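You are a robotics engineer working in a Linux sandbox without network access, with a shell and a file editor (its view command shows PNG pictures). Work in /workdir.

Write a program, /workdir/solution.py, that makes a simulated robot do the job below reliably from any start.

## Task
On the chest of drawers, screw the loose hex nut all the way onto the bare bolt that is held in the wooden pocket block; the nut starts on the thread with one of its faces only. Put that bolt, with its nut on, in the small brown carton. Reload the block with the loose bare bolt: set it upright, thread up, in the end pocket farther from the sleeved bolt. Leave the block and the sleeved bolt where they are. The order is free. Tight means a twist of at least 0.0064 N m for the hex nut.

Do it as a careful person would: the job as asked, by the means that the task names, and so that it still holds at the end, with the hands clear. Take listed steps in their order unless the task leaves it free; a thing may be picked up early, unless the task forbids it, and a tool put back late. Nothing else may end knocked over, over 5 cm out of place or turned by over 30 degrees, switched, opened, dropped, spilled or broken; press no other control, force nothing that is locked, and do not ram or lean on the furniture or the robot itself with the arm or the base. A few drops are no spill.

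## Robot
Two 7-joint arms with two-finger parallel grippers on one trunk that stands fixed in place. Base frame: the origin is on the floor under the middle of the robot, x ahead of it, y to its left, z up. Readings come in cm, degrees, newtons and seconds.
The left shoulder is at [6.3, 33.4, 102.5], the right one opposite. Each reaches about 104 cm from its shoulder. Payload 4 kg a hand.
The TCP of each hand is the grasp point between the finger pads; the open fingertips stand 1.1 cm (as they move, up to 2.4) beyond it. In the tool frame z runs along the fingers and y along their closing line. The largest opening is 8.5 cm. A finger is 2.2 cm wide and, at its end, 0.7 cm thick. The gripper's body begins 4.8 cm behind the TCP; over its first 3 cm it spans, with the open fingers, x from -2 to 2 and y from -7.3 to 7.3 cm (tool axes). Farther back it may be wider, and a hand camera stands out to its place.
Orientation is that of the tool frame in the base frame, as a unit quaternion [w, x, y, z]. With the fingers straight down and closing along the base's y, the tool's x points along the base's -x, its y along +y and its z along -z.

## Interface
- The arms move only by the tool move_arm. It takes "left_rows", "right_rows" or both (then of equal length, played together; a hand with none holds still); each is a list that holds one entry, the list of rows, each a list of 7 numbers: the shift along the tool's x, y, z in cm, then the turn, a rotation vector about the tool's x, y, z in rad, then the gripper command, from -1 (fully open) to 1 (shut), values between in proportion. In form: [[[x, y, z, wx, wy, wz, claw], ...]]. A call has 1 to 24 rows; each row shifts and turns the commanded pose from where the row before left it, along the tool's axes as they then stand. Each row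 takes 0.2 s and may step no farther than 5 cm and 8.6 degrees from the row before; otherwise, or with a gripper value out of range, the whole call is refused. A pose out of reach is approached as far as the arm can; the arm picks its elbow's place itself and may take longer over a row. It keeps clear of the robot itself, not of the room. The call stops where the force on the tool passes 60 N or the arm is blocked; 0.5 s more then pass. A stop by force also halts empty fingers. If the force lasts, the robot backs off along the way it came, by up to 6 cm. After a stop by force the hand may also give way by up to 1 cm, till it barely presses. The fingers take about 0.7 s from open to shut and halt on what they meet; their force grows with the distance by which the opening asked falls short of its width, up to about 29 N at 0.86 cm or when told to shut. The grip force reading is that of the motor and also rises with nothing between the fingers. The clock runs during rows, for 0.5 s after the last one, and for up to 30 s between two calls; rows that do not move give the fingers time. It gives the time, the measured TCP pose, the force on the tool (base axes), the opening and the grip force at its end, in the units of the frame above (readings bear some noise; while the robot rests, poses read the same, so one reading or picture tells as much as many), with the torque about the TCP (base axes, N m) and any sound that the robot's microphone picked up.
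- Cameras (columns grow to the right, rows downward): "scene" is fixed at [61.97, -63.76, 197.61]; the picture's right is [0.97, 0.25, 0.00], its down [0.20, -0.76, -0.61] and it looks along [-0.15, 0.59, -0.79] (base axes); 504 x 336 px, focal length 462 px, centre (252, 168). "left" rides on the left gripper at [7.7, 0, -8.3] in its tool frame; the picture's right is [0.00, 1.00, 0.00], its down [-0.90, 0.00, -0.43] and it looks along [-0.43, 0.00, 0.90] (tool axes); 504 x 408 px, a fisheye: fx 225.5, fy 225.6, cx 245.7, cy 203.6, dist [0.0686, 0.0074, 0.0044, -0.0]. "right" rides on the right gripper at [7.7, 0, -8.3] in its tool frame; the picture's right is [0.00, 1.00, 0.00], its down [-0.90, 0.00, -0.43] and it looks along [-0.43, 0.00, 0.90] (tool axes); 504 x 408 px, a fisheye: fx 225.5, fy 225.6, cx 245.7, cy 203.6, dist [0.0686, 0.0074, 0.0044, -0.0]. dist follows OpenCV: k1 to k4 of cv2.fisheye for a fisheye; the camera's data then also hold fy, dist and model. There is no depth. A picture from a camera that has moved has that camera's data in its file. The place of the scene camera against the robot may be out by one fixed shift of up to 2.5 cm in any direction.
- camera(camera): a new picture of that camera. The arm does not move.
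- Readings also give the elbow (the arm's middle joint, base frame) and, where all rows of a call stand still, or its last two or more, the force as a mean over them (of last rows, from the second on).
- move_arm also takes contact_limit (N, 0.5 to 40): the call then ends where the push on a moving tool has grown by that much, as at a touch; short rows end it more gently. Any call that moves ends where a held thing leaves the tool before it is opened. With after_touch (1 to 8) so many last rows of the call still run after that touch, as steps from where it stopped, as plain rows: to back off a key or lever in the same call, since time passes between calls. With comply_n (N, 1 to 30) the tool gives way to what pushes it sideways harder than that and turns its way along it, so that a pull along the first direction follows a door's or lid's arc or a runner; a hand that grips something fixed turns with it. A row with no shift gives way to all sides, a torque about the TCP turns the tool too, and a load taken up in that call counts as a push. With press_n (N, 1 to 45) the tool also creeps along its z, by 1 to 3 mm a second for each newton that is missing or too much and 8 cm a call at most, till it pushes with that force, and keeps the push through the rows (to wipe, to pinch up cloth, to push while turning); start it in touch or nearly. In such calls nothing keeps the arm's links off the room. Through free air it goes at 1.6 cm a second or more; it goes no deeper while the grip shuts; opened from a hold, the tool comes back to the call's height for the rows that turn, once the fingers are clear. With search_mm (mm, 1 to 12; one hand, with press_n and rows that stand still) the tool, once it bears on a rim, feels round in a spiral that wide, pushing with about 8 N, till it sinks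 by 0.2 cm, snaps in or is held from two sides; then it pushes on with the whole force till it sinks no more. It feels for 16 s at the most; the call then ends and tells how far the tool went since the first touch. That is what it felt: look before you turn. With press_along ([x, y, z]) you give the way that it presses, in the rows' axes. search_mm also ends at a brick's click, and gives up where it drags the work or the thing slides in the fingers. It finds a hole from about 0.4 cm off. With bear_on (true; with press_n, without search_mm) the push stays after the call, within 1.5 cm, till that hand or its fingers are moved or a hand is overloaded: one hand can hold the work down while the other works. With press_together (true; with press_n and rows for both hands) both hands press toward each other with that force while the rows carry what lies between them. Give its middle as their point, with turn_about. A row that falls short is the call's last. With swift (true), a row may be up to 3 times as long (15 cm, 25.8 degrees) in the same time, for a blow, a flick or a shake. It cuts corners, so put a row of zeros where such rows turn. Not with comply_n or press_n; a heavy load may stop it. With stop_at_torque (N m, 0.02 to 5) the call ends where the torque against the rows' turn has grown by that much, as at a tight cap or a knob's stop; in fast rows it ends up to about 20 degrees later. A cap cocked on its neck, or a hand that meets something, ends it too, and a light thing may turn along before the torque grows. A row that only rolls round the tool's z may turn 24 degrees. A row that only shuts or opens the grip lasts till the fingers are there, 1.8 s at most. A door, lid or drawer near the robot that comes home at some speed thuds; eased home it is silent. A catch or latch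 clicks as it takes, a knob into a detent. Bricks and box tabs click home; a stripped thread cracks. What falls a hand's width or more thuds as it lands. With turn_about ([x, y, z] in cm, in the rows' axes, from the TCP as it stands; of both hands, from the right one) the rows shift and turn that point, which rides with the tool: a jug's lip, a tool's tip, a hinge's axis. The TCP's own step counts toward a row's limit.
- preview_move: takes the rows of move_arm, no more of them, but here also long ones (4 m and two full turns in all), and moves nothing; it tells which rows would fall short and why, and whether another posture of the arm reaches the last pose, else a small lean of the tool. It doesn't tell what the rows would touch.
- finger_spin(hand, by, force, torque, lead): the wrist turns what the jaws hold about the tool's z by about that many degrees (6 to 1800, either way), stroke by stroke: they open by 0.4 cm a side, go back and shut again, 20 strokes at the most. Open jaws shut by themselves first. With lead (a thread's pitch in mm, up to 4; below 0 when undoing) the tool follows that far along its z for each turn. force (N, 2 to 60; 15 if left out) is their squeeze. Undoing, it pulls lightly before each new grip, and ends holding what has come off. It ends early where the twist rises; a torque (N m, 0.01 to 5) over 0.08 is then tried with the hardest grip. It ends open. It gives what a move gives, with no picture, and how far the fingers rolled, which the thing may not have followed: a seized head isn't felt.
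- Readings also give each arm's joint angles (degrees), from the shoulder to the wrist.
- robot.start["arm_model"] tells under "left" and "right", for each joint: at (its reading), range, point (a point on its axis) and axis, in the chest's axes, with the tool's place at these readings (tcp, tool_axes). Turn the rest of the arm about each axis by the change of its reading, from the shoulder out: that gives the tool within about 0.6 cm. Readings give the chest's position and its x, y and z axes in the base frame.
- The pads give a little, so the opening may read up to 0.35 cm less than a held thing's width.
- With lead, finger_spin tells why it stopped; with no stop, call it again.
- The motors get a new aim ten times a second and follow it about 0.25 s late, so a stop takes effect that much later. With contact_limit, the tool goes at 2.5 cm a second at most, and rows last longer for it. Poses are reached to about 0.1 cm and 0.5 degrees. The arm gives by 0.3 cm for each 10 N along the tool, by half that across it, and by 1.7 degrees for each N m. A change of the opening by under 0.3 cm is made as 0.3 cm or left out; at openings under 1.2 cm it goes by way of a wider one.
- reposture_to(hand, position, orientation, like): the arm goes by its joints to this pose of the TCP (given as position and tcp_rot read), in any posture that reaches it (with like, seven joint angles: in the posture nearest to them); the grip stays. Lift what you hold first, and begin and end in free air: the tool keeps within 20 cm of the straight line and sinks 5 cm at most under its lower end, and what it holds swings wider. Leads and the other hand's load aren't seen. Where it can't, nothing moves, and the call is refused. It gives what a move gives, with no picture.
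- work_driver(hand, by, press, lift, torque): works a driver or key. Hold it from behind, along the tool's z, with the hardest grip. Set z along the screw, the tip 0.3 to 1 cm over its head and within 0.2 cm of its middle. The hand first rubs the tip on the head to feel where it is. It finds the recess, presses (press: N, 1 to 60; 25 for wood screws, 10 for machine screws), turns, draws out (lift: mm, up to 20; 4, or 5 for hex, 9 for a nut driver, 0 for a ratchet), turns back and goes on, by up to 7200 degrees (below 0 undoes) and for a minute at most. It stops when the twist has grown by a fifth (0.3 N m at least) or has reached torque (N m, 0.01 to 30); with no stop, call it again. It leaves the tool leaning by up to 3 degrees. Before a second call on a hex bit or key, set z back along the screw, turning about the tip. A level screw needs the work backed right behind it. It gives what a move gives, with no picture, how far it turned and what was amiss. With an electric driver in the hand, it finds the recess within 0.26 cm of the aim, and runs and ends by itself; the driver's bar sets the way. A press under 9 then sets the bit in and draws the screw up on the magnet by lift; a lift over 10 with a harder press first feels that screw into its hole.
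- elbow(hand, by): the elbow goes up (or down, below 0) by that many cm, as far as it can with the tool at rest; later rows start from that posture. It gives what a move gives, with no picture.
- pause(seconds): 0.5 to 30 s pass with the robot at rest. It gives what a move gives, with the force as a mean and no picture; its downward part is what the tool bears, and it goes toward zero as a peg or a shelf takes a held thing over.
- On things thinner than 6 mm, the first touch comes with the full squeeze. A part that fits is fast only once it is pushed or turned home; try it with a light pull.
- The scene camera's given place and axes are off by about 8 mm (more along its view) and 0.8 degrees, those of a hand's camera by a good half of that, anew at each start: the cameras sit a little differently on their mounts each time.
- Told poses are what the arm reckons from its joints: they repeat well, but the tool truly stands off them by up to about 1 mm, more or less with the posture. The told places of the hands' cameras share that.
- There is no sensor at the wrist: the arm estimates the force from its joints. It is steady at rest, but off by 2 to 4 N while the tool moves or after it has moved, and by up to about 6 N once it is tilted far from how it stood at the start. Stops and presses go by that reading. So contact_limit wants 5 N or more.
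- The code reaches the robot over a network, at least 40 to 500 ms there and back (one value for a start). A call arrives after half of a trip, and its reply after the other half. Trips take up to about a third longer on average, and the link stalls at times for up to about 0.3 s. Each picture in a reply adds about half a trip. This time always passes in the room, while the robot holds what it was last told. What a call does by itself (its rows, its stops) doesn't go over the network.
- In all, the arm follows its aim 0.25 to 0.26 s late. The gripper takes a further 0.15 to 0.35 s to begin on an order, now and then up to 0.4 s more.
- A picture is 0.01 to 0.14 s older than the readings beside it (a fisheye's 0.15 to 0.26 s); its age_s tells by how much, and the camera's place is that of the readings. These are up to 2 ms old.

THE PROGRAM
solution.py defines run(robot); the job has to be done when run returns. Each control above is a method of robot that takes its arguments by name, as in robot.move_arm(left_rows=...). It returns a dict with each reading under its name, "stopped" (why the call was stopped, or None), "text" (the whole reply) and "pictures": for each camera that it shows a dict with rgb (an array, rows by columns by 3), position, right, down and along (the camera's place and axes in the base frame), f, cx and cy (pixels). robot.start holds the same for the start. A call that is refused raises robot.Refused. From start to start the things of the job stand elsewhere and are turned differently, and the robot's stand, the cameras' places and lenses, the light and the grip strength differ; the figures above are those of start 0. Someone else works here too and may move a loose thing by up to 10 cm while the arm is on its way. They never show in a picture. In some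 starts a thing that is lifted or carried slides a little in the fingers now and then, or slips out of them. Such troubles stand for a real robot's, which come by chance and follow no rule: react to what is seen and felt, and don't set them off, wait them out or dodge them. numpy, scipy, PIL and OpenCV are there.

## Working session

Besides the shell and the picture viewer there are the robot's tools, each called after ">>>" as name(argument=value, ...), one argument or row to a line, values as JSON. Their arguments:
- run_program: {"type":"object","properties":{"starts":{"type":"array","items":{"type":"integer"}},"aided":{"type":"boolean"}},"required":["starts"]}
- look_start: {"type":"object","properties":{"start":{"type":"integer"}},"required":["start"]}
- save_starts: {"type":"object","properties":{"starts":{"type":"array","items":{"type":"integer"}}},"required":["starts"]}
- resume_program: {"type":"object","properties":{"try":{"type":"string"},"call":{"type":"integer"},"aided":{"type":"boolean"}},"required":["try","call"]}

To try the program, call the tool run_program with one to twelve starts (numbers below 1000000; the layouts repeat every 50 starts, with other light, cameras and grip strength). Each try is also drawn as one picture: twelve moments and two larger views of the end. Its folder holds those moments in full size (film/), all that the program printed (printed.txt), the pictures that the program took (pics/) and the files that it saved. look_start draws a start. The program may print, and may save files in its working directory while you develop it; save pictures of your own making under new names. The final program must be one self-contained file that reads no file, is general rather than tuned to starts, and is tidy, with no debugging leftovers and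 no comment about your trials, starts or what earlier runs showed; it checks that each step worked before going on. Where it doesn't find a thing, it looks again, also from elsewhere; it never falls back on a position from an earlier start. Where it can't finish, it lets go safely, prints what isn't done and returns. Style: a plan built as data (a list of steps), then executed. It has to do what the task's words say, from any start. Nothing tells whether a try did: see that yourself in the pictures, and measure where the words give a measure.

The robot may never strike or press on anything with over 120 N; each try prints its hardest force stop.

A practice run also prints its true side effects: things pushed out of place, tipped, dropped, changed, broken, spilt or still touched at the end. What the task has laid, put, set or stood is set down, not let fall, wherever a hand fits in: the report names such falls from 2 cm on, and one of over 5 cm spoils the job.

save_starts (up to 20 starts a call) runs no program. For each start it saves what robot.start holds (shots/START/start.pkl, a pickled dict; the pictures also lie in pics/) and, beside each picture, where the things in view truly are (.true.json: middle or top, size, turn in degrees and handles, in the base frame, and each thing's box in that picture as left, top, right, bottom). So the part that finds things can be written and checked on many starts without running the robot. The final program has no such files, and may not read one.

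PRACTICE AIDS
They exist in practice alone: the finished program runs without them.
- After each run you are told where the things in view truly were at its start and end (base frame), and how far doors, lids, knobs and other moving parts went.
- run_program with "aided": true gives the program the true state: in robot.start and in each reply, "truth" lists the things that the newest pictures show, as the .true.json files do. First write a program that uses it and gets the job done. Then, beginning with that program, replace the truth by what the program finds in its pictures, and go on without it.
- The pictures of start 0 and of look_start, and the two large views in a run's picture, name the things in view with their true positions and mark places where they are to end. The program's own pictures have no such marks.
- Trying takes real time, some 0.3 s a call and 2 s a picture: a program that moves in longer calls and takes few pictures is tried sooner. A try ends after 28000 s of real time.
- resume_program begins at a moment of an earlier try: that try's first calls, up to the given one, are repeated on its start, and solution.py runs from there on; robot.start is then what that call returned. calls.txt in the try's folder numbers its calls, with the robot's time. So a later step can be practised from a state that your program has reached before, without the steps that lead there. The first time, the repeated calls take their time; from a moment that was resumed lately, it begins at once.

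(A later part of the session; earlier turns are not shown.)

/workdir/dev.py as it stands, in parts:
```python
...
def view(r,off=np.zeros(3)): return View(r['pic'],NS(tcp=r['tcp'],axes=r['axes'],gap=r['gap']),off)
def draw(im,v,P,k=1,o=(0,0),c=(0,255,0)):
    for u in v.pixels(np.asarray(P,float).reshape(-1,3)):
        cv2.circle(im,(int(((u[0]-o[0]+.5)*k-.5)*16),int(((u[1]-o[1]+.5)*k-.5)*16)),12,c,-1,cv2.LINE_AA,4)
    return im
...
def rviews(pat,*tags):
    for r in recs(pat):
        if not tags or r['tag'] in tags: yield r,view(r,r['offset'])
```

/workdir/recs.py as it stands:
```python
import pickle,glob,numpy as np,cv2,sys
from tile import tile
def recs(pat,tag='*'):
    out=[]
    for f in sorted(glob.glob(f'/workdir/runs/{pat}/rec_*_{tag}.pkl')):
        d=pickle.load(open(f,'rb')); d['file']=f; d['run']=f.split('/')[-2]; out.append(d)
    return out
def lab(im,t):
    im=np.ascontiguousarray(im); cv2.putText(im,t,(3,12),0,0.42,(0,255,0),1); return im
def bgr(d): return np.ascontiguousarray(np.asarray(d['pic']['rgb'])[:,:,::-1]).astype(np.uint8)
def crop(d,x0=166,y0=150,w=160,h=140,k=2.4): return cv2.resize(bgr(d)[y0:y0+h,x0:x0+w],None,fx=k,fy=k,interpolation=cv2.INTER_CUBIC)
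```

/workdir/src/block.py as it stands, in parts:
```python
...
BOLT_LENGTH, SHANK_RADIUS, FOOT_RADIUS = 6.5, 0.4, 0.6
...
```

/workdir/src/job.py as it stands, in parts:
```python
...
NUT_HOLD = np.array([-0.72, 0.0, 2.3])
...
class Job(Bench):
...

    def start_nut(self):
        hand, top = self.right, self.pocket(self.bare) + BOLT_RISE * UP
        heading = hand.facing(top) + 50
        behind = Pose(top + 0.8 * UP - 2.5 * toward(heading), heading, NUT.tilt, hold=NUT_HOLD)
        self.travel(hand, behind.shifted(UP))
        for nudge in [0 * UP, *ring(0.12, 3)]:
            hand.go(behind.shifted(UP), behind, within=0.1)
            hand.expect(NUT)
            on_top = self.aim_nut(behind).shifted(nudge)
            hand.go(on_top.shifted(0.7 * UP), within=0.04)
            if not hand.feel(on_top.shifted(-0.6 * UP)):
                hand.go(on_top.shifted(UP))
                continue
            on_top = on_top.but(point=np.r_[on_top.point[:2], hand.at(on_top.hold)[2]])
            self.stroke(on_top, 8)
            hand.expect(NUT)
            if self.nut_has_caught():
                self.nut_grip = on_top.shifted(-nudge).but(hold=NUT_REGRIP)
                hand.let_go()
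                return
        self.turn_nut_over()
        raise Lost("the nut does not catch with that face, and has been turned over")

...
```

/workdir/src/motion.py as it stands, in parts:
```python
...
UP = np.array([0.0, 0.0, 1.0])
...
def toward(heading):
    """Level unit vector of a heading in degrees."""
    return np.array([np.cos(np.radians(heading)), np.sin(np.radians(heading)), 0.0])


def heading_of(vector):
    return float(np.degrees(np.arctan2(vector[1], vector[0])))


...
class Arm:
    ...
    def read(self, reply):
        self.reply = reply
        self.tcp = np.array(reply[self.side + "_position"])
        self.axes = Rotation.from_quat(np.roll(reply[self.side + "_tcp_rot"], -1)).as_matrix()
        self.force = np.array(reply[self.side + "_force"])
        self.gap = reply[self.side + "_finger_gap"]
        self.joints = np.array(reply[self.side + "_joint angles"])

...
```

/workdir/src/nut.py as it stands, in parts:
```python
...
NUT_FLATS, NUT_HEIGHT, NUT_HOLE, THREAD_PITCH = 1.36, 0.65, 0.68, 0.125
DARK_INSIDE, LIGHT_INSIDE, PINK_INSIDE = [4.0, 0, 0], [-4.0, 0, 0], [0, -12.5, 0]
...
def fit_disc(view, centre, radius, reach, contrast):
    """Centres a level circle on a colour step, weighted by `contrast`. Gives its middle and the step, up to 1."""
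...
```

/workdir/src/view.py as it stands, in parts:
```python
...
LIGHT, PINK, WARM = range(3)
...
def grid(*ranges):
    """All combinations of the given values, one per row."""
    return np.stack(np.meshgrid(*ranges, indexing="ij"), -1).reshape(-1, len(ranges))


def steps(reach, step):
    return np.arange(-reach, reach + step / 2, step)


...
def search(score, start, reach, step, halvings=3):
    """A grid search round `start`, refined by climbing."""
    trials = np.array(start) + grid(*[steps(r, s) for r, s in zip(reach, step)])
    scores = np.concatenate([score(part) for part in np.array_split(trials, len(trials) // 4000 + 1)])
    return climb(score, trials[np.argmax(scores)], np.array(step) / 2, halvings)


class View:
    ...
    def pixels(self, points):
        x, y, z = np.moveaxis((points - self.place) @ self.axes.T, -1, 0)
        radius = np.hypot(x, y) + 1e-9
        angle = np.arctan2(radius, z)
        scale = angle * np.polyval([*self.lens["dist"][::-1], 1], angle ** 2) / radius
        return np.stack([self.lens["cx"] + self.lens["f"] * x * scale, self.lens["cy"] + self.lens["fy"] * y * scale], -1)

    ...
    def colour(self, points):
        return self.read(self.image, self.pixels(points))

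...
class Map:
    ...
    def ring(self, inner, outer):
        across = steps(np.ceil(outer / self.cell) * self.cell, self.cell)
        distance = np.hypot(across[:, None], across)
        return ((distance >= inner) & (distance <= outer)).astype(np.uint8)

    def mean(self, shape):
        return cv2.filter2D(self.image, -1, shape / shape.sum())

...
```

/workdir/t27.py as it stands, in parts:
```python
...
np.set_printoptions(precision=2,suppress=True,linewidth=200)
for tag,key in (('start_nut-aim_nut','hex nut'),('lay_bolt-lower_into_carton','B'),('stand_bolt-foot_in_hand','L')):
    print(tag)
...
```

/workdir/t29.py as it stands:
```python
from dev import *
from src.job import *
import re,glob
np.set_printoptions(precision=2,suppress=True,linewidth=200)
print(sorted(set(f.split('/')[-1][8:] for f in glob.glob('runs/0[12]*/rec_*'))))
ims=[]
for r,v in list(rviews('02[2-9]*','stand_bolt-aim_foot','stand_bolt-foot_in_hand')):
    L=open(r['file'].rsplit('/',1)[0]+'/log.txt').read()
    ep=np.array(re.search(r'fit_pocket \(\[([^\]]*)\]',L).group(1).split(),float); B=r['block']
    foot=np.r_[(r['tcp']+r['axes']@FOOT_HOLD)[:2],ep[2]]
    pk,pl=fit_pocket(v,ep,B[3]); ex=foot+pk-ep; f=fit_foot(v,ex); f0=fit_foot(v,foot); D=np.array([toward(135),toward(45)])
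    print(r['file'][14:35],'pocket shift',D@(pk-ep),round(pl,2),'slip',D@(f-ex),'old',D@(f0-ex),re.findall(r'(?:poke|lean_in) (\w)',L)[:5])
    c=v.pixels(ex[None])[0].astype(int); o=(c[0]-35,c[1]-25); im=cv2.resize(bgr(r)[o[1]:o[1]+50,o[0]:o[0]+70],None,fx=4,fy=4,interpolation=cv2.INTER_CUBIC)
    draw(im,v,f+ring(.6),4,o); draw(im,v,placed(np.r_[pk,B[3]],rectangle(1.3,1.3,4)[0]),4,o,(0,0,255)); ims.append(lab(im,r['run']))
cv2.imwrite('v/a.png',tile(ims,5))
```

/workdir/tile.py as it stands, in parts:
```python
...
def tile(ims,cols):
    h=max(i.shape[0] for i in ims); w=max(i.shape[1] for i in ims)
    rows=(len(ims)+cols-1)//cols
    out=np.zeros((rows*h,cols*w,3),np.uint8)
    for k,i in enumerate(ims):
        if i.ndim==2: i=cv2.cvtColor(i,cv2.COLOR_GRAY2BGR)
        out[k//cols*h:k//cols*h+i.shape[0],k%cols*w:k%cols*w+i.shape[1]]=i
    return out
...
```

View /workdir/runs/027_start464/film.png

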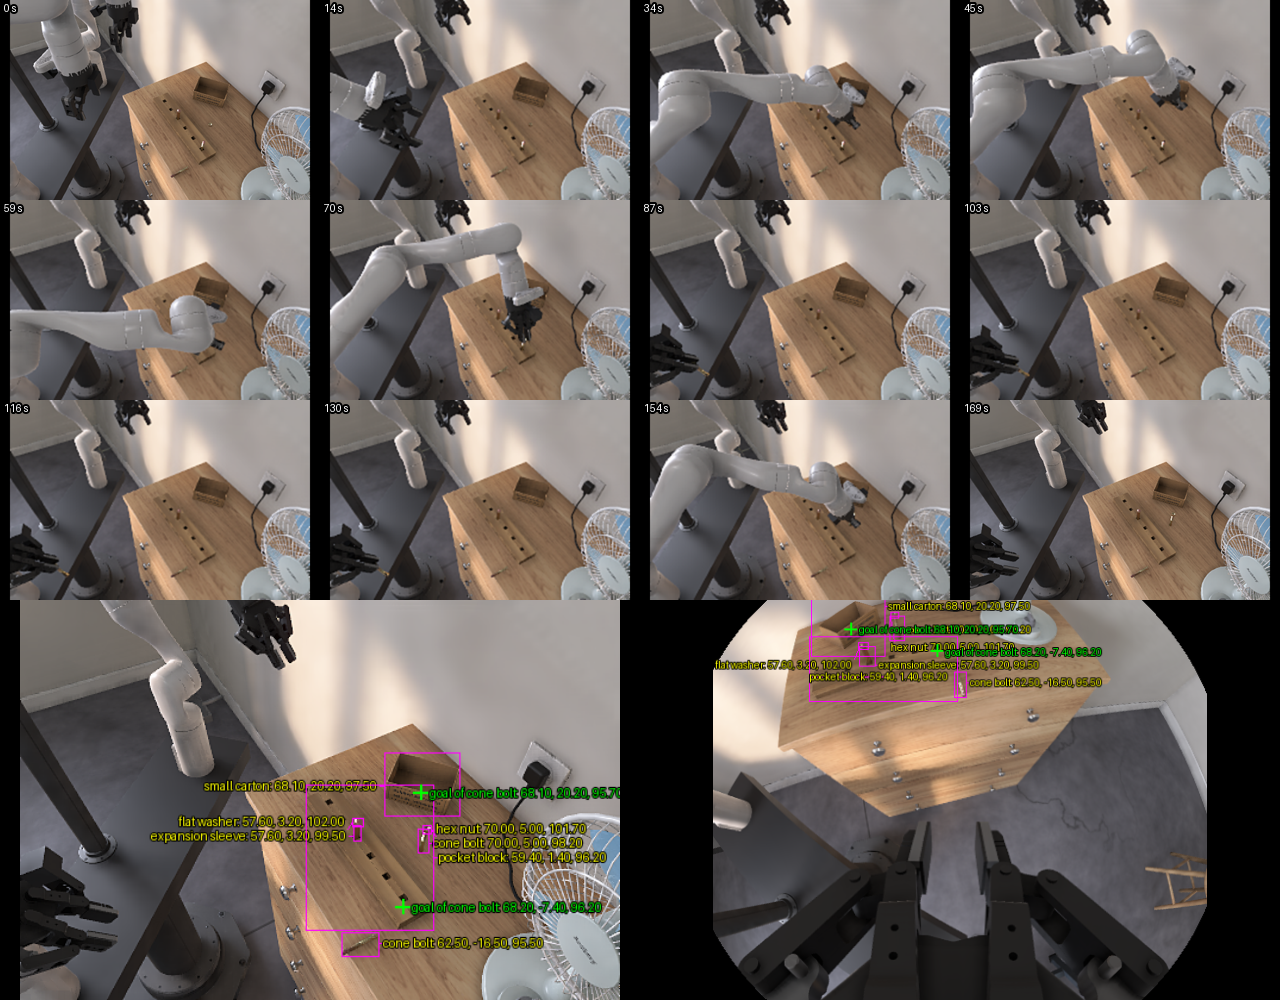

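```bash
cd /workdir && cat > t30.py <<'E'
from dev import *
from src.job import *
import re,sys
np.set_printoptions(precision=2,suppress=True,linewidth=200)
ims=[]
for r,v in list(rviews('02[2-9]*','start_nut-nut_has_caught','start_nut')):
    L=open(r['file'].rsplit('/',1)[0]+'/log.txt').read()
    n=int(r['file'].split('rec_')[1][:3])
    seg=L[L.index(f'look {n} '):]; m=re.search(r'nut_has_caught (\w+)',seg[:400])
    if not m: continue
    prev=L[:L.index(f'look {n} ')]
    pr=[q for q,_ in rviews(r['file'].split('/')[-2],'start_nut-aim_nut') if int(q['file'].split('rec_')[1][:3])==n-1]
    if not pr: continue
    q=pr[0]; vq=view(q,q['offset']); nut,hole=fit_disc(vq,q['tcp']+q['axes']@NUT_HOLD,NUT_HOLE/2,0.8,LIGHT_INSIDE)
    hold=q['axes'].T@(nut-q['tcp']) if hole>.6 else NUT_HOLD
    nut=r['tcp']+r['axes']@hold
    h=heading_of(r['axes'][:,2])
    _,pink=fit_disc(v,nut+toward(h)-0.8*UP,SHANK_RADIUS,0.7,PINK_INSIDE)
    col=v.colour(nut+ring(0.15)).mean(0); col0=vq.colour(q['tcp']+q['axes']@hold+ring(0.15)).mean(0)
    print(r['file'][14:35],m.group(1),'pink',round(pink,2),'hole',col,'before',col0,'hold',hold,'gap',r['gap'],q['gap'])
    c=v.pixels((r['tcp']+r['axes']@NUT_HOLD)[None])[0].astype(int); o=(c[0]-25,c[1]-35); im=cv2.resize(bgr(r)[o[1]:o[1]+55,o[0]:o[0]+50],None,fx=4,fy=4,interpolation=cv2.INTER_CUBIC)
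    draw(im,v,nut+ring(.15,6),4,o); ims.append(lab(im,r['run'][4:]+m.group(1)[0]))
cv2.imwrite('v/a.png',tile(ims,8))
E
python t30.py
```

```text
024_start313/rec_008_ tcp pink 0.18 hole [0.07 0.01 0.04] before [ 0.88 -0.01  0.05] hold [-0.7  -0.06  2.31] gap 1.4 1.4
024_start323/rec_010_ tcp pink 0.36 hole [0.11 0.   0.03] before [ 0.91 -0.02  0.02] hold [-0.56 -0.07  2.39] gap 1.4 1.4
024_start325/rec_008_ tcp pink 0.31 hole [0.09 0.02 0.03] before [ 0.83 -0.01  0.05] hold [-0.7   0.01  2.31] gap 1.35 1.35
024_start329/rec_008_ tcp pink 0.37 hole [0.09 0.01 0.04] before [ 0.88 -0.01  0.03] hold [-0.74  0.06  2.29] gap 1.4 1.4
024_start331/rec_008_ tcp pink 0.16 hole [0.04 0.   0.02] before [ 0.76  0.   -0.02] hold [-0.64 -0.03  2.35] gap 1.36 1.36
025_start364/rec_012_ tcp pink 0.42 hole [0.17 0.01 0.05] before [ 0.94 -0.02  0.01] hold [-0.65  0.05  2.34] gap 1.39 1.39
025_start367/rec_016_ tcp pink 0.74 hole [ 0.7  -0.01  0.04] before [ 0.89 -0.01  0.02] hold [-0.68 -0.03  2.32] gap 1.37 1.37
025_start367/rec_018_ tcp pink 0.57 hole [ 0.59 -0.01  0.04] before [ 0.92 -0.01  0.  ] hold [-0.69  0.08  2.32] gap 1.37 1.37
025_start367/rec_020_ tcp pink 0.69 hole [ 0.61 -0.01  0.05] before [ 0.89 -0.01  0.01] hold [-0.71  0.07  2.31] gap 1.37 1.37
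025_start367/rec_022_ tcp pink 0.63 hole [ 0.73 -0.01  0.05] before [ 0.94 -0.01  0.02] hold [-0.69  0.04  2.32] gap 1.37 1.37
025_start367/rec_028_ tcp pink 0.31 hole [0.14 0.01 0.05] before [ 0.88 -0.01  0.01] hold [-0.78  0.1   2.27] gap 1.4 1.4
025_start370/rec_016_ tcp pink 0.29 hole [0.09 0.   0.03] before [ 0.85 -0.    0.01] hold [-0.62 -0.06  2.36] gap 1.4 1.4
025_start373/rec_008_ tcp pink 0.38 hole [0.12 0.01 0.04] before [ 0.82 -0.01  0.03] hold [-0.69  0.02  2.32] gap 1.36 1.36
025_start375/rec_010_ tcp pink 0.19 hole [0.07 0.01 0.04] before [ 0.88 -0.01  0.04] hold [-0.73 -0.08  2.3 ] gap 1.34 1.41
025_start379/rec_008_ tcp pink 0.36 hole [0.1  0.01 0.04] before [ 0.88 -0.    0.02] hold [-0.73  0.01  2.29] gap 1.36 1.4
025_start381/rec_008_ tcp pink 0.32 hole [0.15 0.   0.03] before [ 0.87 -0.    0.04] hold [-0.62  0.01  2.36] gap 1.39 1.39
025_start382/rec_009_ tcp pink 0.21 hole [0.05 0.01 0.03] before [ 0.88 -0.    0.03] hold [-0.71 -0.09  2.31] gap 1.36 1.36
026_start364/rec_012_ tcp pink 0.62 hole [ 0.41 -0.03  0.07] before [ 0.98 -0.02  0.01] hold [-0.55  0.07  2.4 ] gap 1.39 1.39
026_start364/rec_014_ tcp pink 0.55 hole [ 0.41 -0.03  0.08] before [ 0.96 -0.02  0.01] hold [-0.54  0.08  2.4 ] gap 1.39 1.39
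026_start364/rec_016_ tcp pink 0.7 hole [ 0.51 -0.02  0.05] before [ 0.96 -0.02  0.02] hold [-0.56  0.11  2.39] gap 1.39 1.39
026_start364/rec_018_ tcp pink 0.71 hole [ 0.45 -0.02  0.06] before [ 0.96 -0.02  0.02] hold [-0.52  0.06  2.41] gap 1.39 1.39
026_start364/rec_024_ tcp pink 0.36 hole [0.11 0.02 0.05] before [ 0.94 -0.01  0.02] hold [-0.74  0.03  2.29] gap 1.36 1.36
026_start379/rec_008_ tcp pink 0.36 hole [0.11 0.   0.04] before [ 0.89 -0.    0.03] hold [-0.83  0.04  2.24] gap 1.36 1.4
026_start381/rec_008_ tcp pink 0.32 hole [ 0.27 -0.   -0.01] before [ 0.85 -0.01  0.04] hold [-0.68 -0.01  2.32] gap 1.39 1.39
026_start382/rec_009_ tcp pink 0.26 hole [0.07 0.01 0.04] before [ 0.89 -0.01  0.02] hold [-0.65 -0.04  2.34] gap 1.36 1.36
026_start414/rec_012_ tcp pink 0.78 hole [ 0.77 -0.02  0.06] before [ 0.82 -0.02  0.02] hold [-0.65  0.05  2.34] gap 1.4 1.4
026_start414/rec_014_ tcp pink 0.74 hole [ 0.75 -0.02  0.04] before [ 0.8  -0.02  0.03] hold [-0.68  0.04  2.33] gap 1.4 1.4
026_start414/rec_016_ tcp pink 0.8 hole [ 0.79 -0.02  0.06] before [ 0.8  -0.02  0.03] hold [-0.68  0.05  2.32] gap 1.4 1.4
026_start414/rec_018_ tcp pink 0.76 hole [ 0.75 -0.02  0.06] before [ 0.8  -0.01  0.03] hold [-0.68  0.02  2.32] gap 1.4 1.4
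026_start414/rec_024_ tcp pink 0.32 hole [0.09 0.02 0.05] before [ 0.8  -0.01  0.03] hold [-0.66 -0.02  2.34] gap 1.4 1.4
026_start432/rec_009_ tcp pink 0.31 hole [0.12 0.02 0.03] before [ 0.82 -0.01  0.03] hold [-0.73 -0.03  2.3 ] gap 1.36 1.39
026_start435/rec_008_ tcp pink 0.27 hole [0.11 0.   0.04] before [ 0.89 -0.02 -0.01] hold [-0.81 -0.09  2.25] gap 1.34 1.34
027_start436/rec_009_ tcp pink 0.33 hole [0.18 0.01 0.  ] before [ 0.9  -0.02  0.02] hold [-0.65 -0.1   2.34] gap 1.36 1.36
027_start439/rec_008_ tcp pink 0.41 hole [ 0.19 -0.01 -0.  ] before [ 0.87 -0.01  0.04] hold [-0.74 -0.06  2.29] gap 1.36 1.36
027_start440/rec_008_ tcp pink 0.34 hole [0.11 0.01 0.04] before [ 0.95 -0.02  0.03] hold [-0.61 -0.08  2.37] gap 1.41 1.41
027_start441/rec_009_ tcp pink 0.27 hole [0.12 0.02 0.05] before [ 0.91 -0.02 -0.  ] hold [-0.71  0.05  2.31] gap 1.36 1.36
027_start443/rec_008_ tcp pink 0.36 hole [0.2  0.   0.01] before [ 0.87 -0.01  0.04] hold [-0.64  0.01  2.34] gap 1.4 1.36
027_start444/rec_008_ tcp pink 0.41 hole [0.14 0.   0.04] before [ 0.85 -0.    0.03] hold [-0.67  0.05  2.33] gap 1.41 1.35
027_start446/rec_009_ tcp pink 0.33 hole [0.16 0.   0.01] before [ 0.85 -0.01  0.03] hold [-0.66  0.02  2.34] gap 1.4 1.36
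027_start447/rec_008_ tcp pink 0.31 hole [ 0.25  0.   -0.05] before [ 0.83 -0.01  0.03] hold [-0.73 -0.03  2.29] gap 1.36 1.36
027_start448/rec_008_ tcp pink 0.38 hole [0.08 0.02 0.04] before [ 0.92 -0.    0.02] hold [-0.75  0.    2.28] gap 1.36 1.36
027_start464/rec_008_ tcp pink 0.33 hole [ 0.46  0.   -0.09] before [ 0.87 -0.01  0.01] hold [-0.62 -0.02  2.36] gap 1.41 1.37
027_start467/rec_008_ tcp pink 0.32 hole [ 0.3  -0.   -0.05] before [ 0.88 -0.01  0.04] hold [-0.64 -0.06  2.34] gap 1.36 1.36
027_start482/rec_009_ tcp pink 0.36 hole [0.09 0.02 0.03] before [ 0.86 -0.01  0.04] hold [-0.68 -0.01  2.33] gap 1.39 1.39
```

View /workdir/v/a.png

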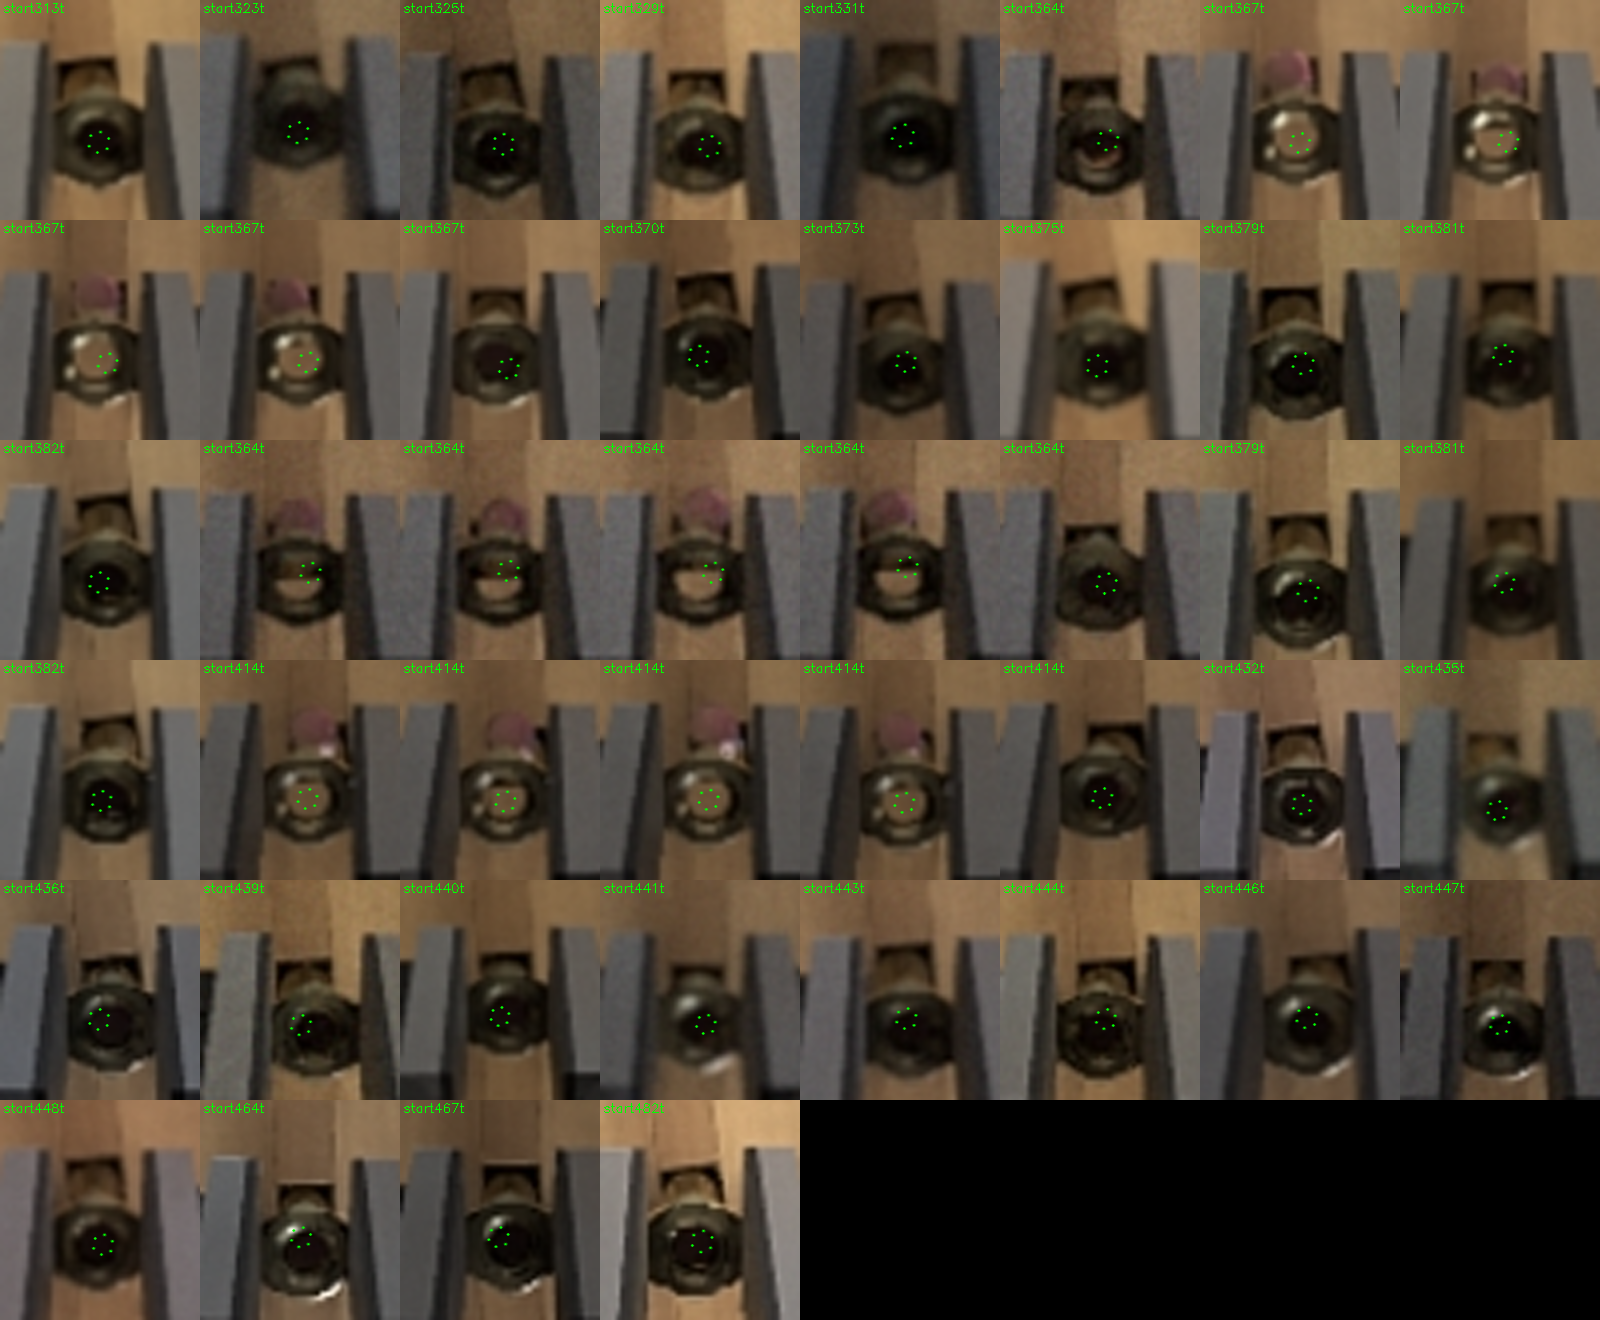

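```bash
cd /workdir && cat > t31.py <<'E'
from dev import *
from src.job import *
import re,sys
np.set_printoptions(precision=2,suppress=True,linewidth=200)
rows=[]
for r,v in list(rviews('02[2-9]*','start_nut-nut_has_caught','start_nut')):
    L=open(r['file'].rsplit('/',1)[0]+'/log.txt').read()
    n=int(r['file'].split('rec_')[1][:3])
    seg=L[L.index(f'look {n} '):]; m=re.search(r'\n *nut_has_caught (\w+)',seg[:300].split('\n  look')[0])
    if not m: continue
    nut=r['tcp']+r['axes']@NUT_HOLD; h=heading_of(r['axes'][:,2])
    P=grid(steps(.8,.05),steps(.8,.05),[0]); 
    c=v.colour(nut+toward(h)-0.8*UP+P)
    d=v.colour(nut+P[np.linalg.norm(P,axis=1)<.4])
    print(r['file'][14:35],m.group(1)[0],'pink area',np.array([(c[:,PINK]>t).sum()*.0025 for t in (.04,.06,.08,.1)]),'p99',round(float(np.percentile(c[:,PINK],97)),3),'wood',np.array([((d[:,LIGHT]>t)&(d[:,WARM]>-.03)).sum()*.0025 for t in (.5,.6,.7)]))
E
python t31.py | sort -k2,2 -s
```

```text
025_start367/rec_016_ F pink area [0.52 0.36 0.28 0.21] p99 0.142 wood [0.3  0.24 0.14]
025_start367/rec_018_ F pink area [0.34 0.23 0.14 0.08] p99 0.1 wood [0.27 0.2  0.13]
025_start367/rec_020_ F pink area [0.47 0.32 0.22 0.14] p99 0.117 wood [0.3  0.25 0.2 ]
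025_start367/rec_022_ F pink area [0.4  0.26 0.19 0.12] p99 0.118 wood [0.32 0.27 0.22]
026_start364/rec_012_ F pink area [0.4  0.28 0.2  0.12] p99 0.116 wood [0.17 0.12 0.08]
026_start364/rec_014_ F pink area [0.38 0.24 0.17 0.11] p99 0.116 wood [0.19 0.13 0.09]
026_start364/rec_016_ F pink area [0.49 0.35 0.25 0.17] p99 0.129 wood [0.25 0.2  0.17]
026_start364/rec_018_ F pink area [0.44 0.3  0.24 0.17] p99 0.128 wood [0.22 0.17 0.12]
026_start414/rec_012_ F pink area [0.51 0.39 0.32 0.25] p99 0.142 wood [0.32 0.26 0.18]
026_start414/rec_014_ F pink area [0.49 0.36 0.29 0.22] p99 0.138 wood [0.26 0.2  0.14]
026_start414/rec_016_ F pink area [0.6  0.46 0.39 0.3 ] p99 0.162 wood [0.32 0.27 0.2 ]
026_start414/rec_018_ F pink area [0.48 0.36 0.28 0.22] p99 0.143 wood [0.35 0.25 0.18]
027_start464/rec_008_ F pink area [0.05 0.   0.   0.  ] p99 0.034 wood [0. 0. 0.]
022_start200/rec_008_ T pink area [0.08 0.   0.   0.  ] p99 0.04 wood [0. 0. 0.]
022_start201/rec_008_ T pink area [0.07 0.   0.   0.  ] p99 0.037 wood [0. 0. 0.]
022_start202/rec_008_ T pink area [0.11 0.   0.   0.  ] p99 0.043 wood [0. 0. 0.]
022_start203/rec_008_ T pink area [0.02 0.   0.   0.  ] p99 0.027 wood [0. 0. 0.]
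022_start205/rec_008_ T pink area [0.04 0.   0.   0.  ] p99 0.027 wood [0. 0. 0.]
022_start206/rec_008_ T pink area [0.06 0.   0.   0.  ] p99 0.033 wood [0. 0. 0.]
022_start207/rec_008_ T pink area [0.05 0.   0.   0.  ] p99 0.033 wood [0. 0. 0.]
022_start208/rec_008_ T pink area [0.03 0.   0.   0.  ] p99 0.027 wood [0. 0. 0.]
022_start209/rec_008_ T pink area [0.05 0.   0.   0.  ] p99 0.031 wood [0. 0. 0.]
022_start210/rec_008_ T pink area [0.06 0.   0.   0.  ] p99 0.029 wood [0. 0. 0.]
022_start211/rec_009_ T pink area [0.04 0.   0.   0.  ] p99 0.03 wood [0.01 0.   0.  ]
022_start212/rec_009_ T pink area [0.04 0.   0.   0.  ] p99 0.032 wood [0. 0. 0.]
024_start313/rec_008_ T pink area [0.05 0.   0.   0.  ] p99 0.027 wood [0. 0. 0.]
024_start323/rec_010_ T pink area [0.07 0.01 0.   0.  ] p99 0.036 wood [0.03 0.01 0.  ]
024_start325/rec_008_ T pink area [0.05 0.   0.   0.  ] p99 0.036 wood [0. 0. 0.]
024_start329/rec_008_ T pink area [0.09 0.02 0.   0.  ] p99 0.041 wood [0. 0. 0.]
024_start331/rec_008_ T pink area [0.03 0.   0.   0.  ] p99 0.028 wood [0. 0. 0.]
025_start364/rec_012_ T pink area [0.04 0.   0.   0.  ] p99 0.033 wood [0.02 0.   0.  ]
025_start367/rec_028_ T pink area [0.06 0.   0.   0.  ] p99 0.038 wood [0. 0. 0.]
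025_start370/rec_016_ T pink area [0.03 0.   0.   0.  ] p99 0.026 wood [0. 0. 0.]
025_start373/rec_008_ T pink area [0.06 0.   0.   0.  ] p99 0.034 wood [0. 0. 0.]
025_start375/rec_010_ T pink area [0.07 0.04 0.   0.  ] p99 0.036 wood [0. 0. 0.]
025_start379/rec_008_ T pink area [0.06 0.   0.   0.  ] p99 0.031 wood [0. 0. 0.]
025_start381/rec_008_ T pink area [0.06 0.   0.   0.  ] p99 0.035 wood [0. 0. 0.]
025_start382/rec_009_ T pink area [0.05 0.   0.   0.  ] p99 0.028 wood [0. 0. 0.]
026_start364/rec_024_ T pink area [0.06 0.   0.   0.  ] p99 0.036 wood [0. 0. 0.]
026_start379/rec_008_ T pink area [0.06 0.01 0.   0.  ] p99 0.031 wood [0.01 0.   0.  ]
026_start381/rec_008_ T pink area [0.07 0.   0.   0.  ] p99 0.036 wood [0. 0. 0.]
026_start382/rec_009_ T pink area [0.06 0.   0.   0.  ] p99 0.032 wood [0. 0. 0.]
026_start414/rec_024_ T pink area [0.06 0.   0.   0.  ] p99 0.037 wood [0. 0. 0.]
026_start432/rec_009_ T pink area [0.04 0.   0.   0.  ] p99 0.035 wood [0. 0. 0.]
026_start435/rec_008_ T pink area [0.04 0.   0.   0.  ] p99 0.032 wood [0. 0. 0.]
027_start436/rec_009_ T pink area [0.04 0.   0.   0.  ] p99 0.035 wood [0. 0. 0.]
027_start439/rec_008_ T pink area [0.18 0.02 0.   0.  ] p99 0.057 wood [0. 0. 0.]
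027_start440/rec_008_ T pink area [0.07 0.03 0.   0.  ] p99 0.037 wood [0. 0. 0.]
027_start441/rec_009_ T pink area [0.04 0.   0.   0.  ] p99 0.034 wood [0. 0. 0.]
027_start443/rec_008_ T pink area [0.09 0.   0.   0.  ] p99 0.042 wood [0. 0. 0.]
027_start444/rec_008_ T pink area [0.06 0.01 0.   0.  ] p99 0.033 wood [0. 0. 0.]
027_start446/rec_009_ T pink area [0.02 0.   0.   0.  ] p99 0.029 wood [0. 0. 0.]
027_start447/rec_008_ T pink area [0.04 0.   0.   0.  ] p99 0.034 wood [0. 0. 0.]
027_start448/rec_008_ T pink area [0.1  0.01 0.   0.  ] p99 0.043 wood [0. 0. 0.]
027_start467/rec_008_ T pink area [0.04 0.   0.   0.  ] p99 0.029 wood [0. 0. 0.]
027_start482/rec_009_ T pink area [0.07 0.   0.   0.  ] p99 0.036 wood [0. 0. 0.]
```

```bash
cd /workdir && sed -i "s/'02\[2-9\]\*'/'027*'/" t29.py && python t29.py | tail -11; grep -A45 "== stand" runs/027_start443/log.txt | cut -c1-200
```

```text
027_start436/rec_020_ pocket shift [ 0.03 -0.43] 0.57 slip [-0.09 -0.02] old [-0.09 -0.02] ['F', 'F', 'F', 'T', 'T']
027_start439/rec_019_ pocket shift [ 0.2  -0.08] 0.58 slip [ 0.03 -0.15] old [ 0.03 -0.12] ['T']
027_start440/rec_019_ pocket shift [-0.24 -0.37] 0.56 slip [ 0.16 -0.07] old [ 0.17 -0.07] ['T']
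027_start441/rec_020_ pocket shift [0.02 0.05] 0.47 slip [-0.22  0.  ] old [-0.22  0.01] ['F', 'F', 'F', 'T', 'T']
027_start443/rec_019_ pocket shift [ 0.07 -0.14] 0.47 slip [0.1  0.61] old [0.11 0.59] ['F', 'F', 'F', 'F', 'F']
027_start444/rec_019_ pocket shift [0.16 0.23] 0.59 slip [-0.11 -0.07] old [-0.11 -0.07] ['T']
027_start446/rec_020_ pocket shift [ 0.1  -0.07] 0.55 slip [0.06 0.04] old [0.05 0.02] ['T']
027_start447/rec_019_ pocket shift [ 0.07 -0.14] 0.57 slip [-0.    0.03] old [-0.    0.02] ['T']
027_start448/rec_019_ pocket shift [-0.13 -0.08] 0.47 slip [0.03 0.55] old [0.03 0.54] ['F', 'F', 'F', 'F', 'F']
027_start467/rec_019_ pocket shift [-0.02 -0.37] 0.61 slip [ 0.13 -0.02] old [ 0.13 -0.03] ['F', 'T', 'T']
027_start482/rec_020_ pocket shift [-0.17  0.11] 0.55 slip [ 0.1  -0.16] old [ 0.1  -0.16] ['T']
== stand the loose bolt in the end pocket t=401.3 real=494 calls=161
    choose (P[ 65.77 -12.07  99.43] h45 t42 r-180 hold[1.57 0.   4.8 ])
    feel True at=[ 65.73 -11.93  97.35] goal=[ 65.77 -12.07  96.23] F=[ 0.3 -0.8 -0.9] gap=0.76
  look 19 stand_bolt-aim_foot tcp=[ 64.27 -13.38 101.96] gap=0.76
    fit_pocket ([ 64.48 -10.98  97.43] 0.47)
    fit_foot [ 66.   -11.39  97.43]
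    aim_foot (P[ 64.63 -10.94  97.43] h45 t36 r-180 hold[1.   0.11 5.21] P[ 64.63 -10.94  97.43] h45 t42 r-180 hold[ 1.52 -0.    4.74])
    feel True at=[ 64.61 -10.92  97.35] goal=[ 64.63 -10.94  95.93] F=[ 1.2 -2.9  0.1] gap=0.76
    poke False
    feel False at=[ 65.   -10.86  97.33] goal=[ 64.93 -10.94  97.28] F=[ 0.6 -2.2 -2.5] gap=0.76
    feel True at=[ 65.69 -10.91  97.36] goal=[ 65.66 -10.94  95.84] F=[ 1.   0.  -1.1] gap=0.76
    poke False
    lean_in False
    feel False at=[ 64.54 -10.64  97.26] goal=[ 64.63 -10.64  97.28] F=[ 1.6 -1.2  0.7] gap=0.76
    feel True at=[ 64.65 -10.    97.36] goal=[64.63 -9.91 95.83] F=[ 1.8 -1.2  1.2] gap=0.76
    poke False
    lean_in False
    feel False at=[ 65.14 -10.74  97.34] goal=[ 65.14 -10.73  97.28] F=[-0.3 -1.1 -1. ] gap=0.76
    feel True at=[ 65.82 -10.74  97.38] goal=[ 65.87 -10.72  95.86] F=[0.2 0.5 1. ] gap=0.76
    poke False
    lean_in False
    feel False at=[ 64.42 -10.86  97.23] goal=[ 64.42 -10.85  97.28] F=[ 0.1 -1.1 -1.9] gap=0.76
    feel True at=[ 64.4  -10.11  97.38] goal=[ 64.41 -10.12  95.83] F=[ 1.6 -0.8 -0.4] gap=0.76
    poke False
    lean_in False
    feel True at=[ 64.63 -10.9   97.35] goal=[ 64.63 -10.94  95.94] F=[ 1.6 -1.5 -1.2] gap=0.76
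    poke False
    feel False at=[ 64.91 -10.99  97.31] goal=[ 64.93 -10.94  97.28] F=[ 0.4 -3.3 -0.8] gap=0.76
    feel False at=[ 65.64 -10.94  96.21] goal=[ 65.66 -10.94  95.98] F=[ 1.8 -3.6  3. ] gap=0.76
    poke True
    lean_in True
== check that it stands upright t=532.7 real=682 calls=225
  look 20 check_bolt-look_at tcp=[ 57.13 -13.73 108.96] gap=2.65
    fit_disc ([ 64.67 -11.12 102.33] 0.94)
== clear the hands t=542.2 real=690 calls=227
The job is done.
end t= 550.3
```

View /workdir/v/a.png

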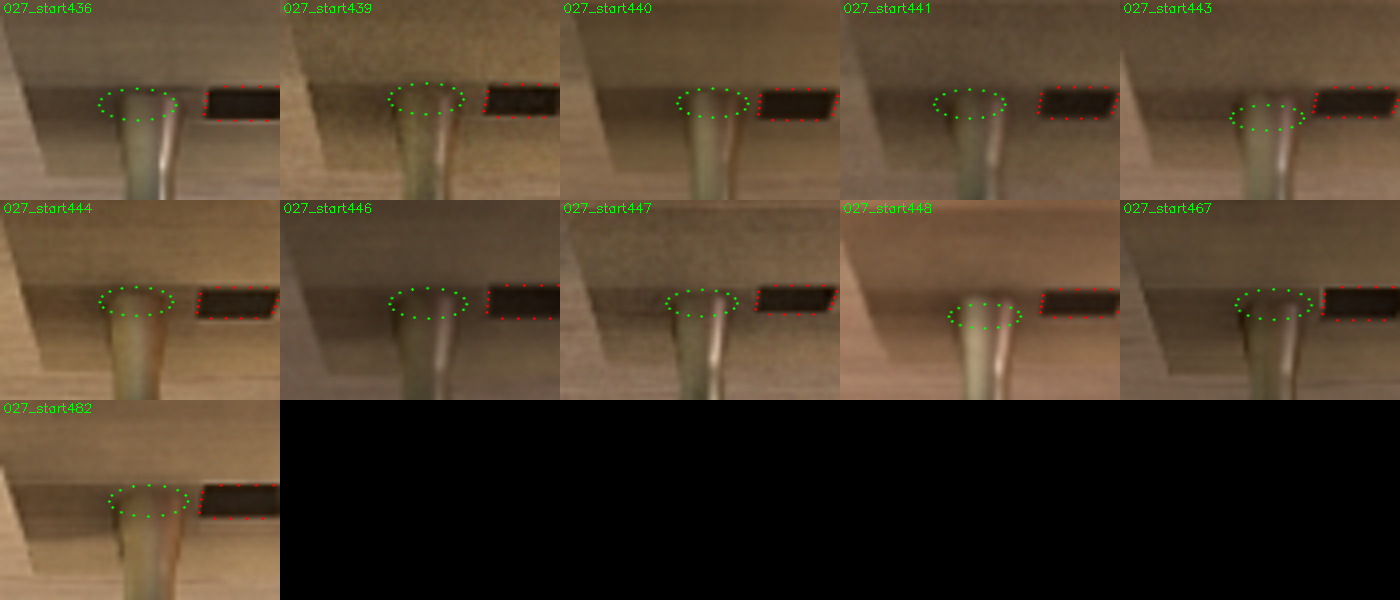

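```bash
cd /workdir && for s in 448 436 441; do grep -A32 "== stand" runs/027_start$s/log.txt | cut -c1-160 | sed '/== check/,$d'; done
```

```text
== stand the loose bolt in the end pocket t=382.4 real=472 calls=159
    choose (P[ 72.96 -12.08  99.41] h45 t42 r180 hold[1.57 0.   4.8 ])
    feel True at=[ 72.99 -12.04  97.33] goal=[ 72.96 -12.08  96.21] F=[-0.6  1.4  0.7] gap=0.77
  look 19 stand_bolt-aim_foot tcp=[ 71.52 -13.5  101.93] gap=0.77
    fit_pocket ([ 71.87 -11.08  97.41] 0.47)
    fit_foot [ 73.4  -11.77  97.41]
    aim_foot (P[ 71.83 -10.94  97.41] h45 t37 r180 hold[1.11 0.02 5.11] P[ 71.83 -10.94  97.41] h45 t42 r180 hold[1.51 0.   4.74])
    feel True at=[ 71.89 -10.88  97.34] goal=[ 71.83 -10.94  95.9 ] F=[-0.3  1.4  1.3] gap=0.77
    poke False
    feel False at=[ 72.1  -10.98  97.29] goal=[ 72.13 -10.95  97.26] F=[-0.8 -0.1 -0.8] gap=0.77
    feel True at=[ 72.83 -10.82  97.3 ] goal=[ 72.86 -10.95  95.86] F=[-2.4  1.7  0.8] gap=0.77
    poke False
    lean_in False
    feel False at=[ 71.87 -10.62  97.32] goal=[ 71.83 -10.64  97.26] F=[-0.6  0.4 -0.1] gap=0.77
    feel True at=[71.81 -9.91 97.38] goal=[71.84 -9.91 95.8 ] F=[-1.3  1.1  0.2] gap=0.77
    poke False
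    lean_in False
    feel False at=[ 72.31 -10.74  97.26] goal=[ 72.35 -10.73  97.26] F=[-0.7  0.5 -0.3] gap=0.77
    feel False at=[ 73.1  -10.72  96.2 ] goal=[ 73.08 -10.74  95.94] F=[-1.3  1.   3.2] gap=0.77
    poke True
    lean_in True
== stand the loose bolt in the end pocket t=441.1 real=533 calls=159
    choose (P[ 69.25 -15.58  99.43] h45 t42 r180 hold[1.57 0.   4.8 ])
    feel True at=[ 69.3  -15.56  97.2 ] goal=[ 69.25 -15.58  96.23] F=[ 0.4  1.4 -1.6] gap=0.76
  look 20 stand_bolt-aim_foot tcp=[ 67.84 -17.04 101.8 ] gap=0.76
    fit_pocket ([ 67.8  -14.74  97.43] 0.57)
    fit_foot [ 69.03 -15.92  97.43]
    aim_foot (P[ 68.12 -14.45  97.43] h45 t42 r180 hold[ 1.42 -0.08  4.62])
    feel True at=[ 68.09 -14.49  97.43] goal=[ 68.12 -14.45  95.96] F=[ 0.3 -1.  -0.3] gap=0.76
    poke False
    feel False at=[ 68.42 -14.46  97.23] goal=[ 68.42 -14.45  97.28] F=[ 1.3 -0.7 -0.7] gap=0.76
    feel True at=[ 69.17 -14.41  97.42] goal=[ 69.15 -14.45  95.78] F=[ 0.  -0.2  0.3] gap=0.76
    poke False
    lean_in False
    feel False at=[ 68.15 -14.14  97.25] goal=[ 68.12 -14.15  97.28] F=[ 1.  -0.7 -1. ] gap=0.76
    feel False at=[ 68.16 -13.39  96.24] goal=[ 68.12 -13.42  95.95] F=[ 0.  -0.1  1. ] gap=0.76
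    poke True
    lean_in True
== stand the loose bolt in the end pocket t=382.2 real=479 calls=155
    choose (P[65.89 -5.1  99.39] h45 t42 r180 hold[1.57 0.   4.8 ])
    feel True at=[65.92 -5.08 97.36] goal=[65.89 -5.1  96.19] F=[-1.8  1.1  1.1] gap=0.75
  look 20 stand_bolt-aim_foot tcp=[ 64.45  -6.56 101.96] gap=0.75
    fit_pocket ([64.78 -3.92 97.39] 0.47)
    fit_foot [66.11 -5.19 97.39]
    aim_foot (P[64.76 -3.97 97.39] h45 t42 r180 hold[ 1.55 -0.22  4.78])
    feel True at=[64.81 -4.06 97.4 ] goal=[64.76 -3.97 95.88] F=[-1.   0.   1.1] gap=0.75
    poke False
    feel False at=[65.08 -3.92 97.29] goal=[65.06 -3.97 97.24] F=[ 0.1  0.2 -2. ] gap=0.75
    feel True at=[65.82 -3.87 97.38] goal=[65.79 -3.97 95.75] F=[-2.   0.4  0. ] gap=0.75
    poke False
    lean_in False
    feel False at=[64.75 -3.69 97.21] goal=[64.76 -3.67 97.24] F=[-0.7  0.   1.3] gap=0.75
    feel False at=[64.73 -2.91 96.21] goal=[64.76 -2.94 95.92] F=[-1.5 -0.9  2.5] gap=0.75
    poke True
    lean_in True
```

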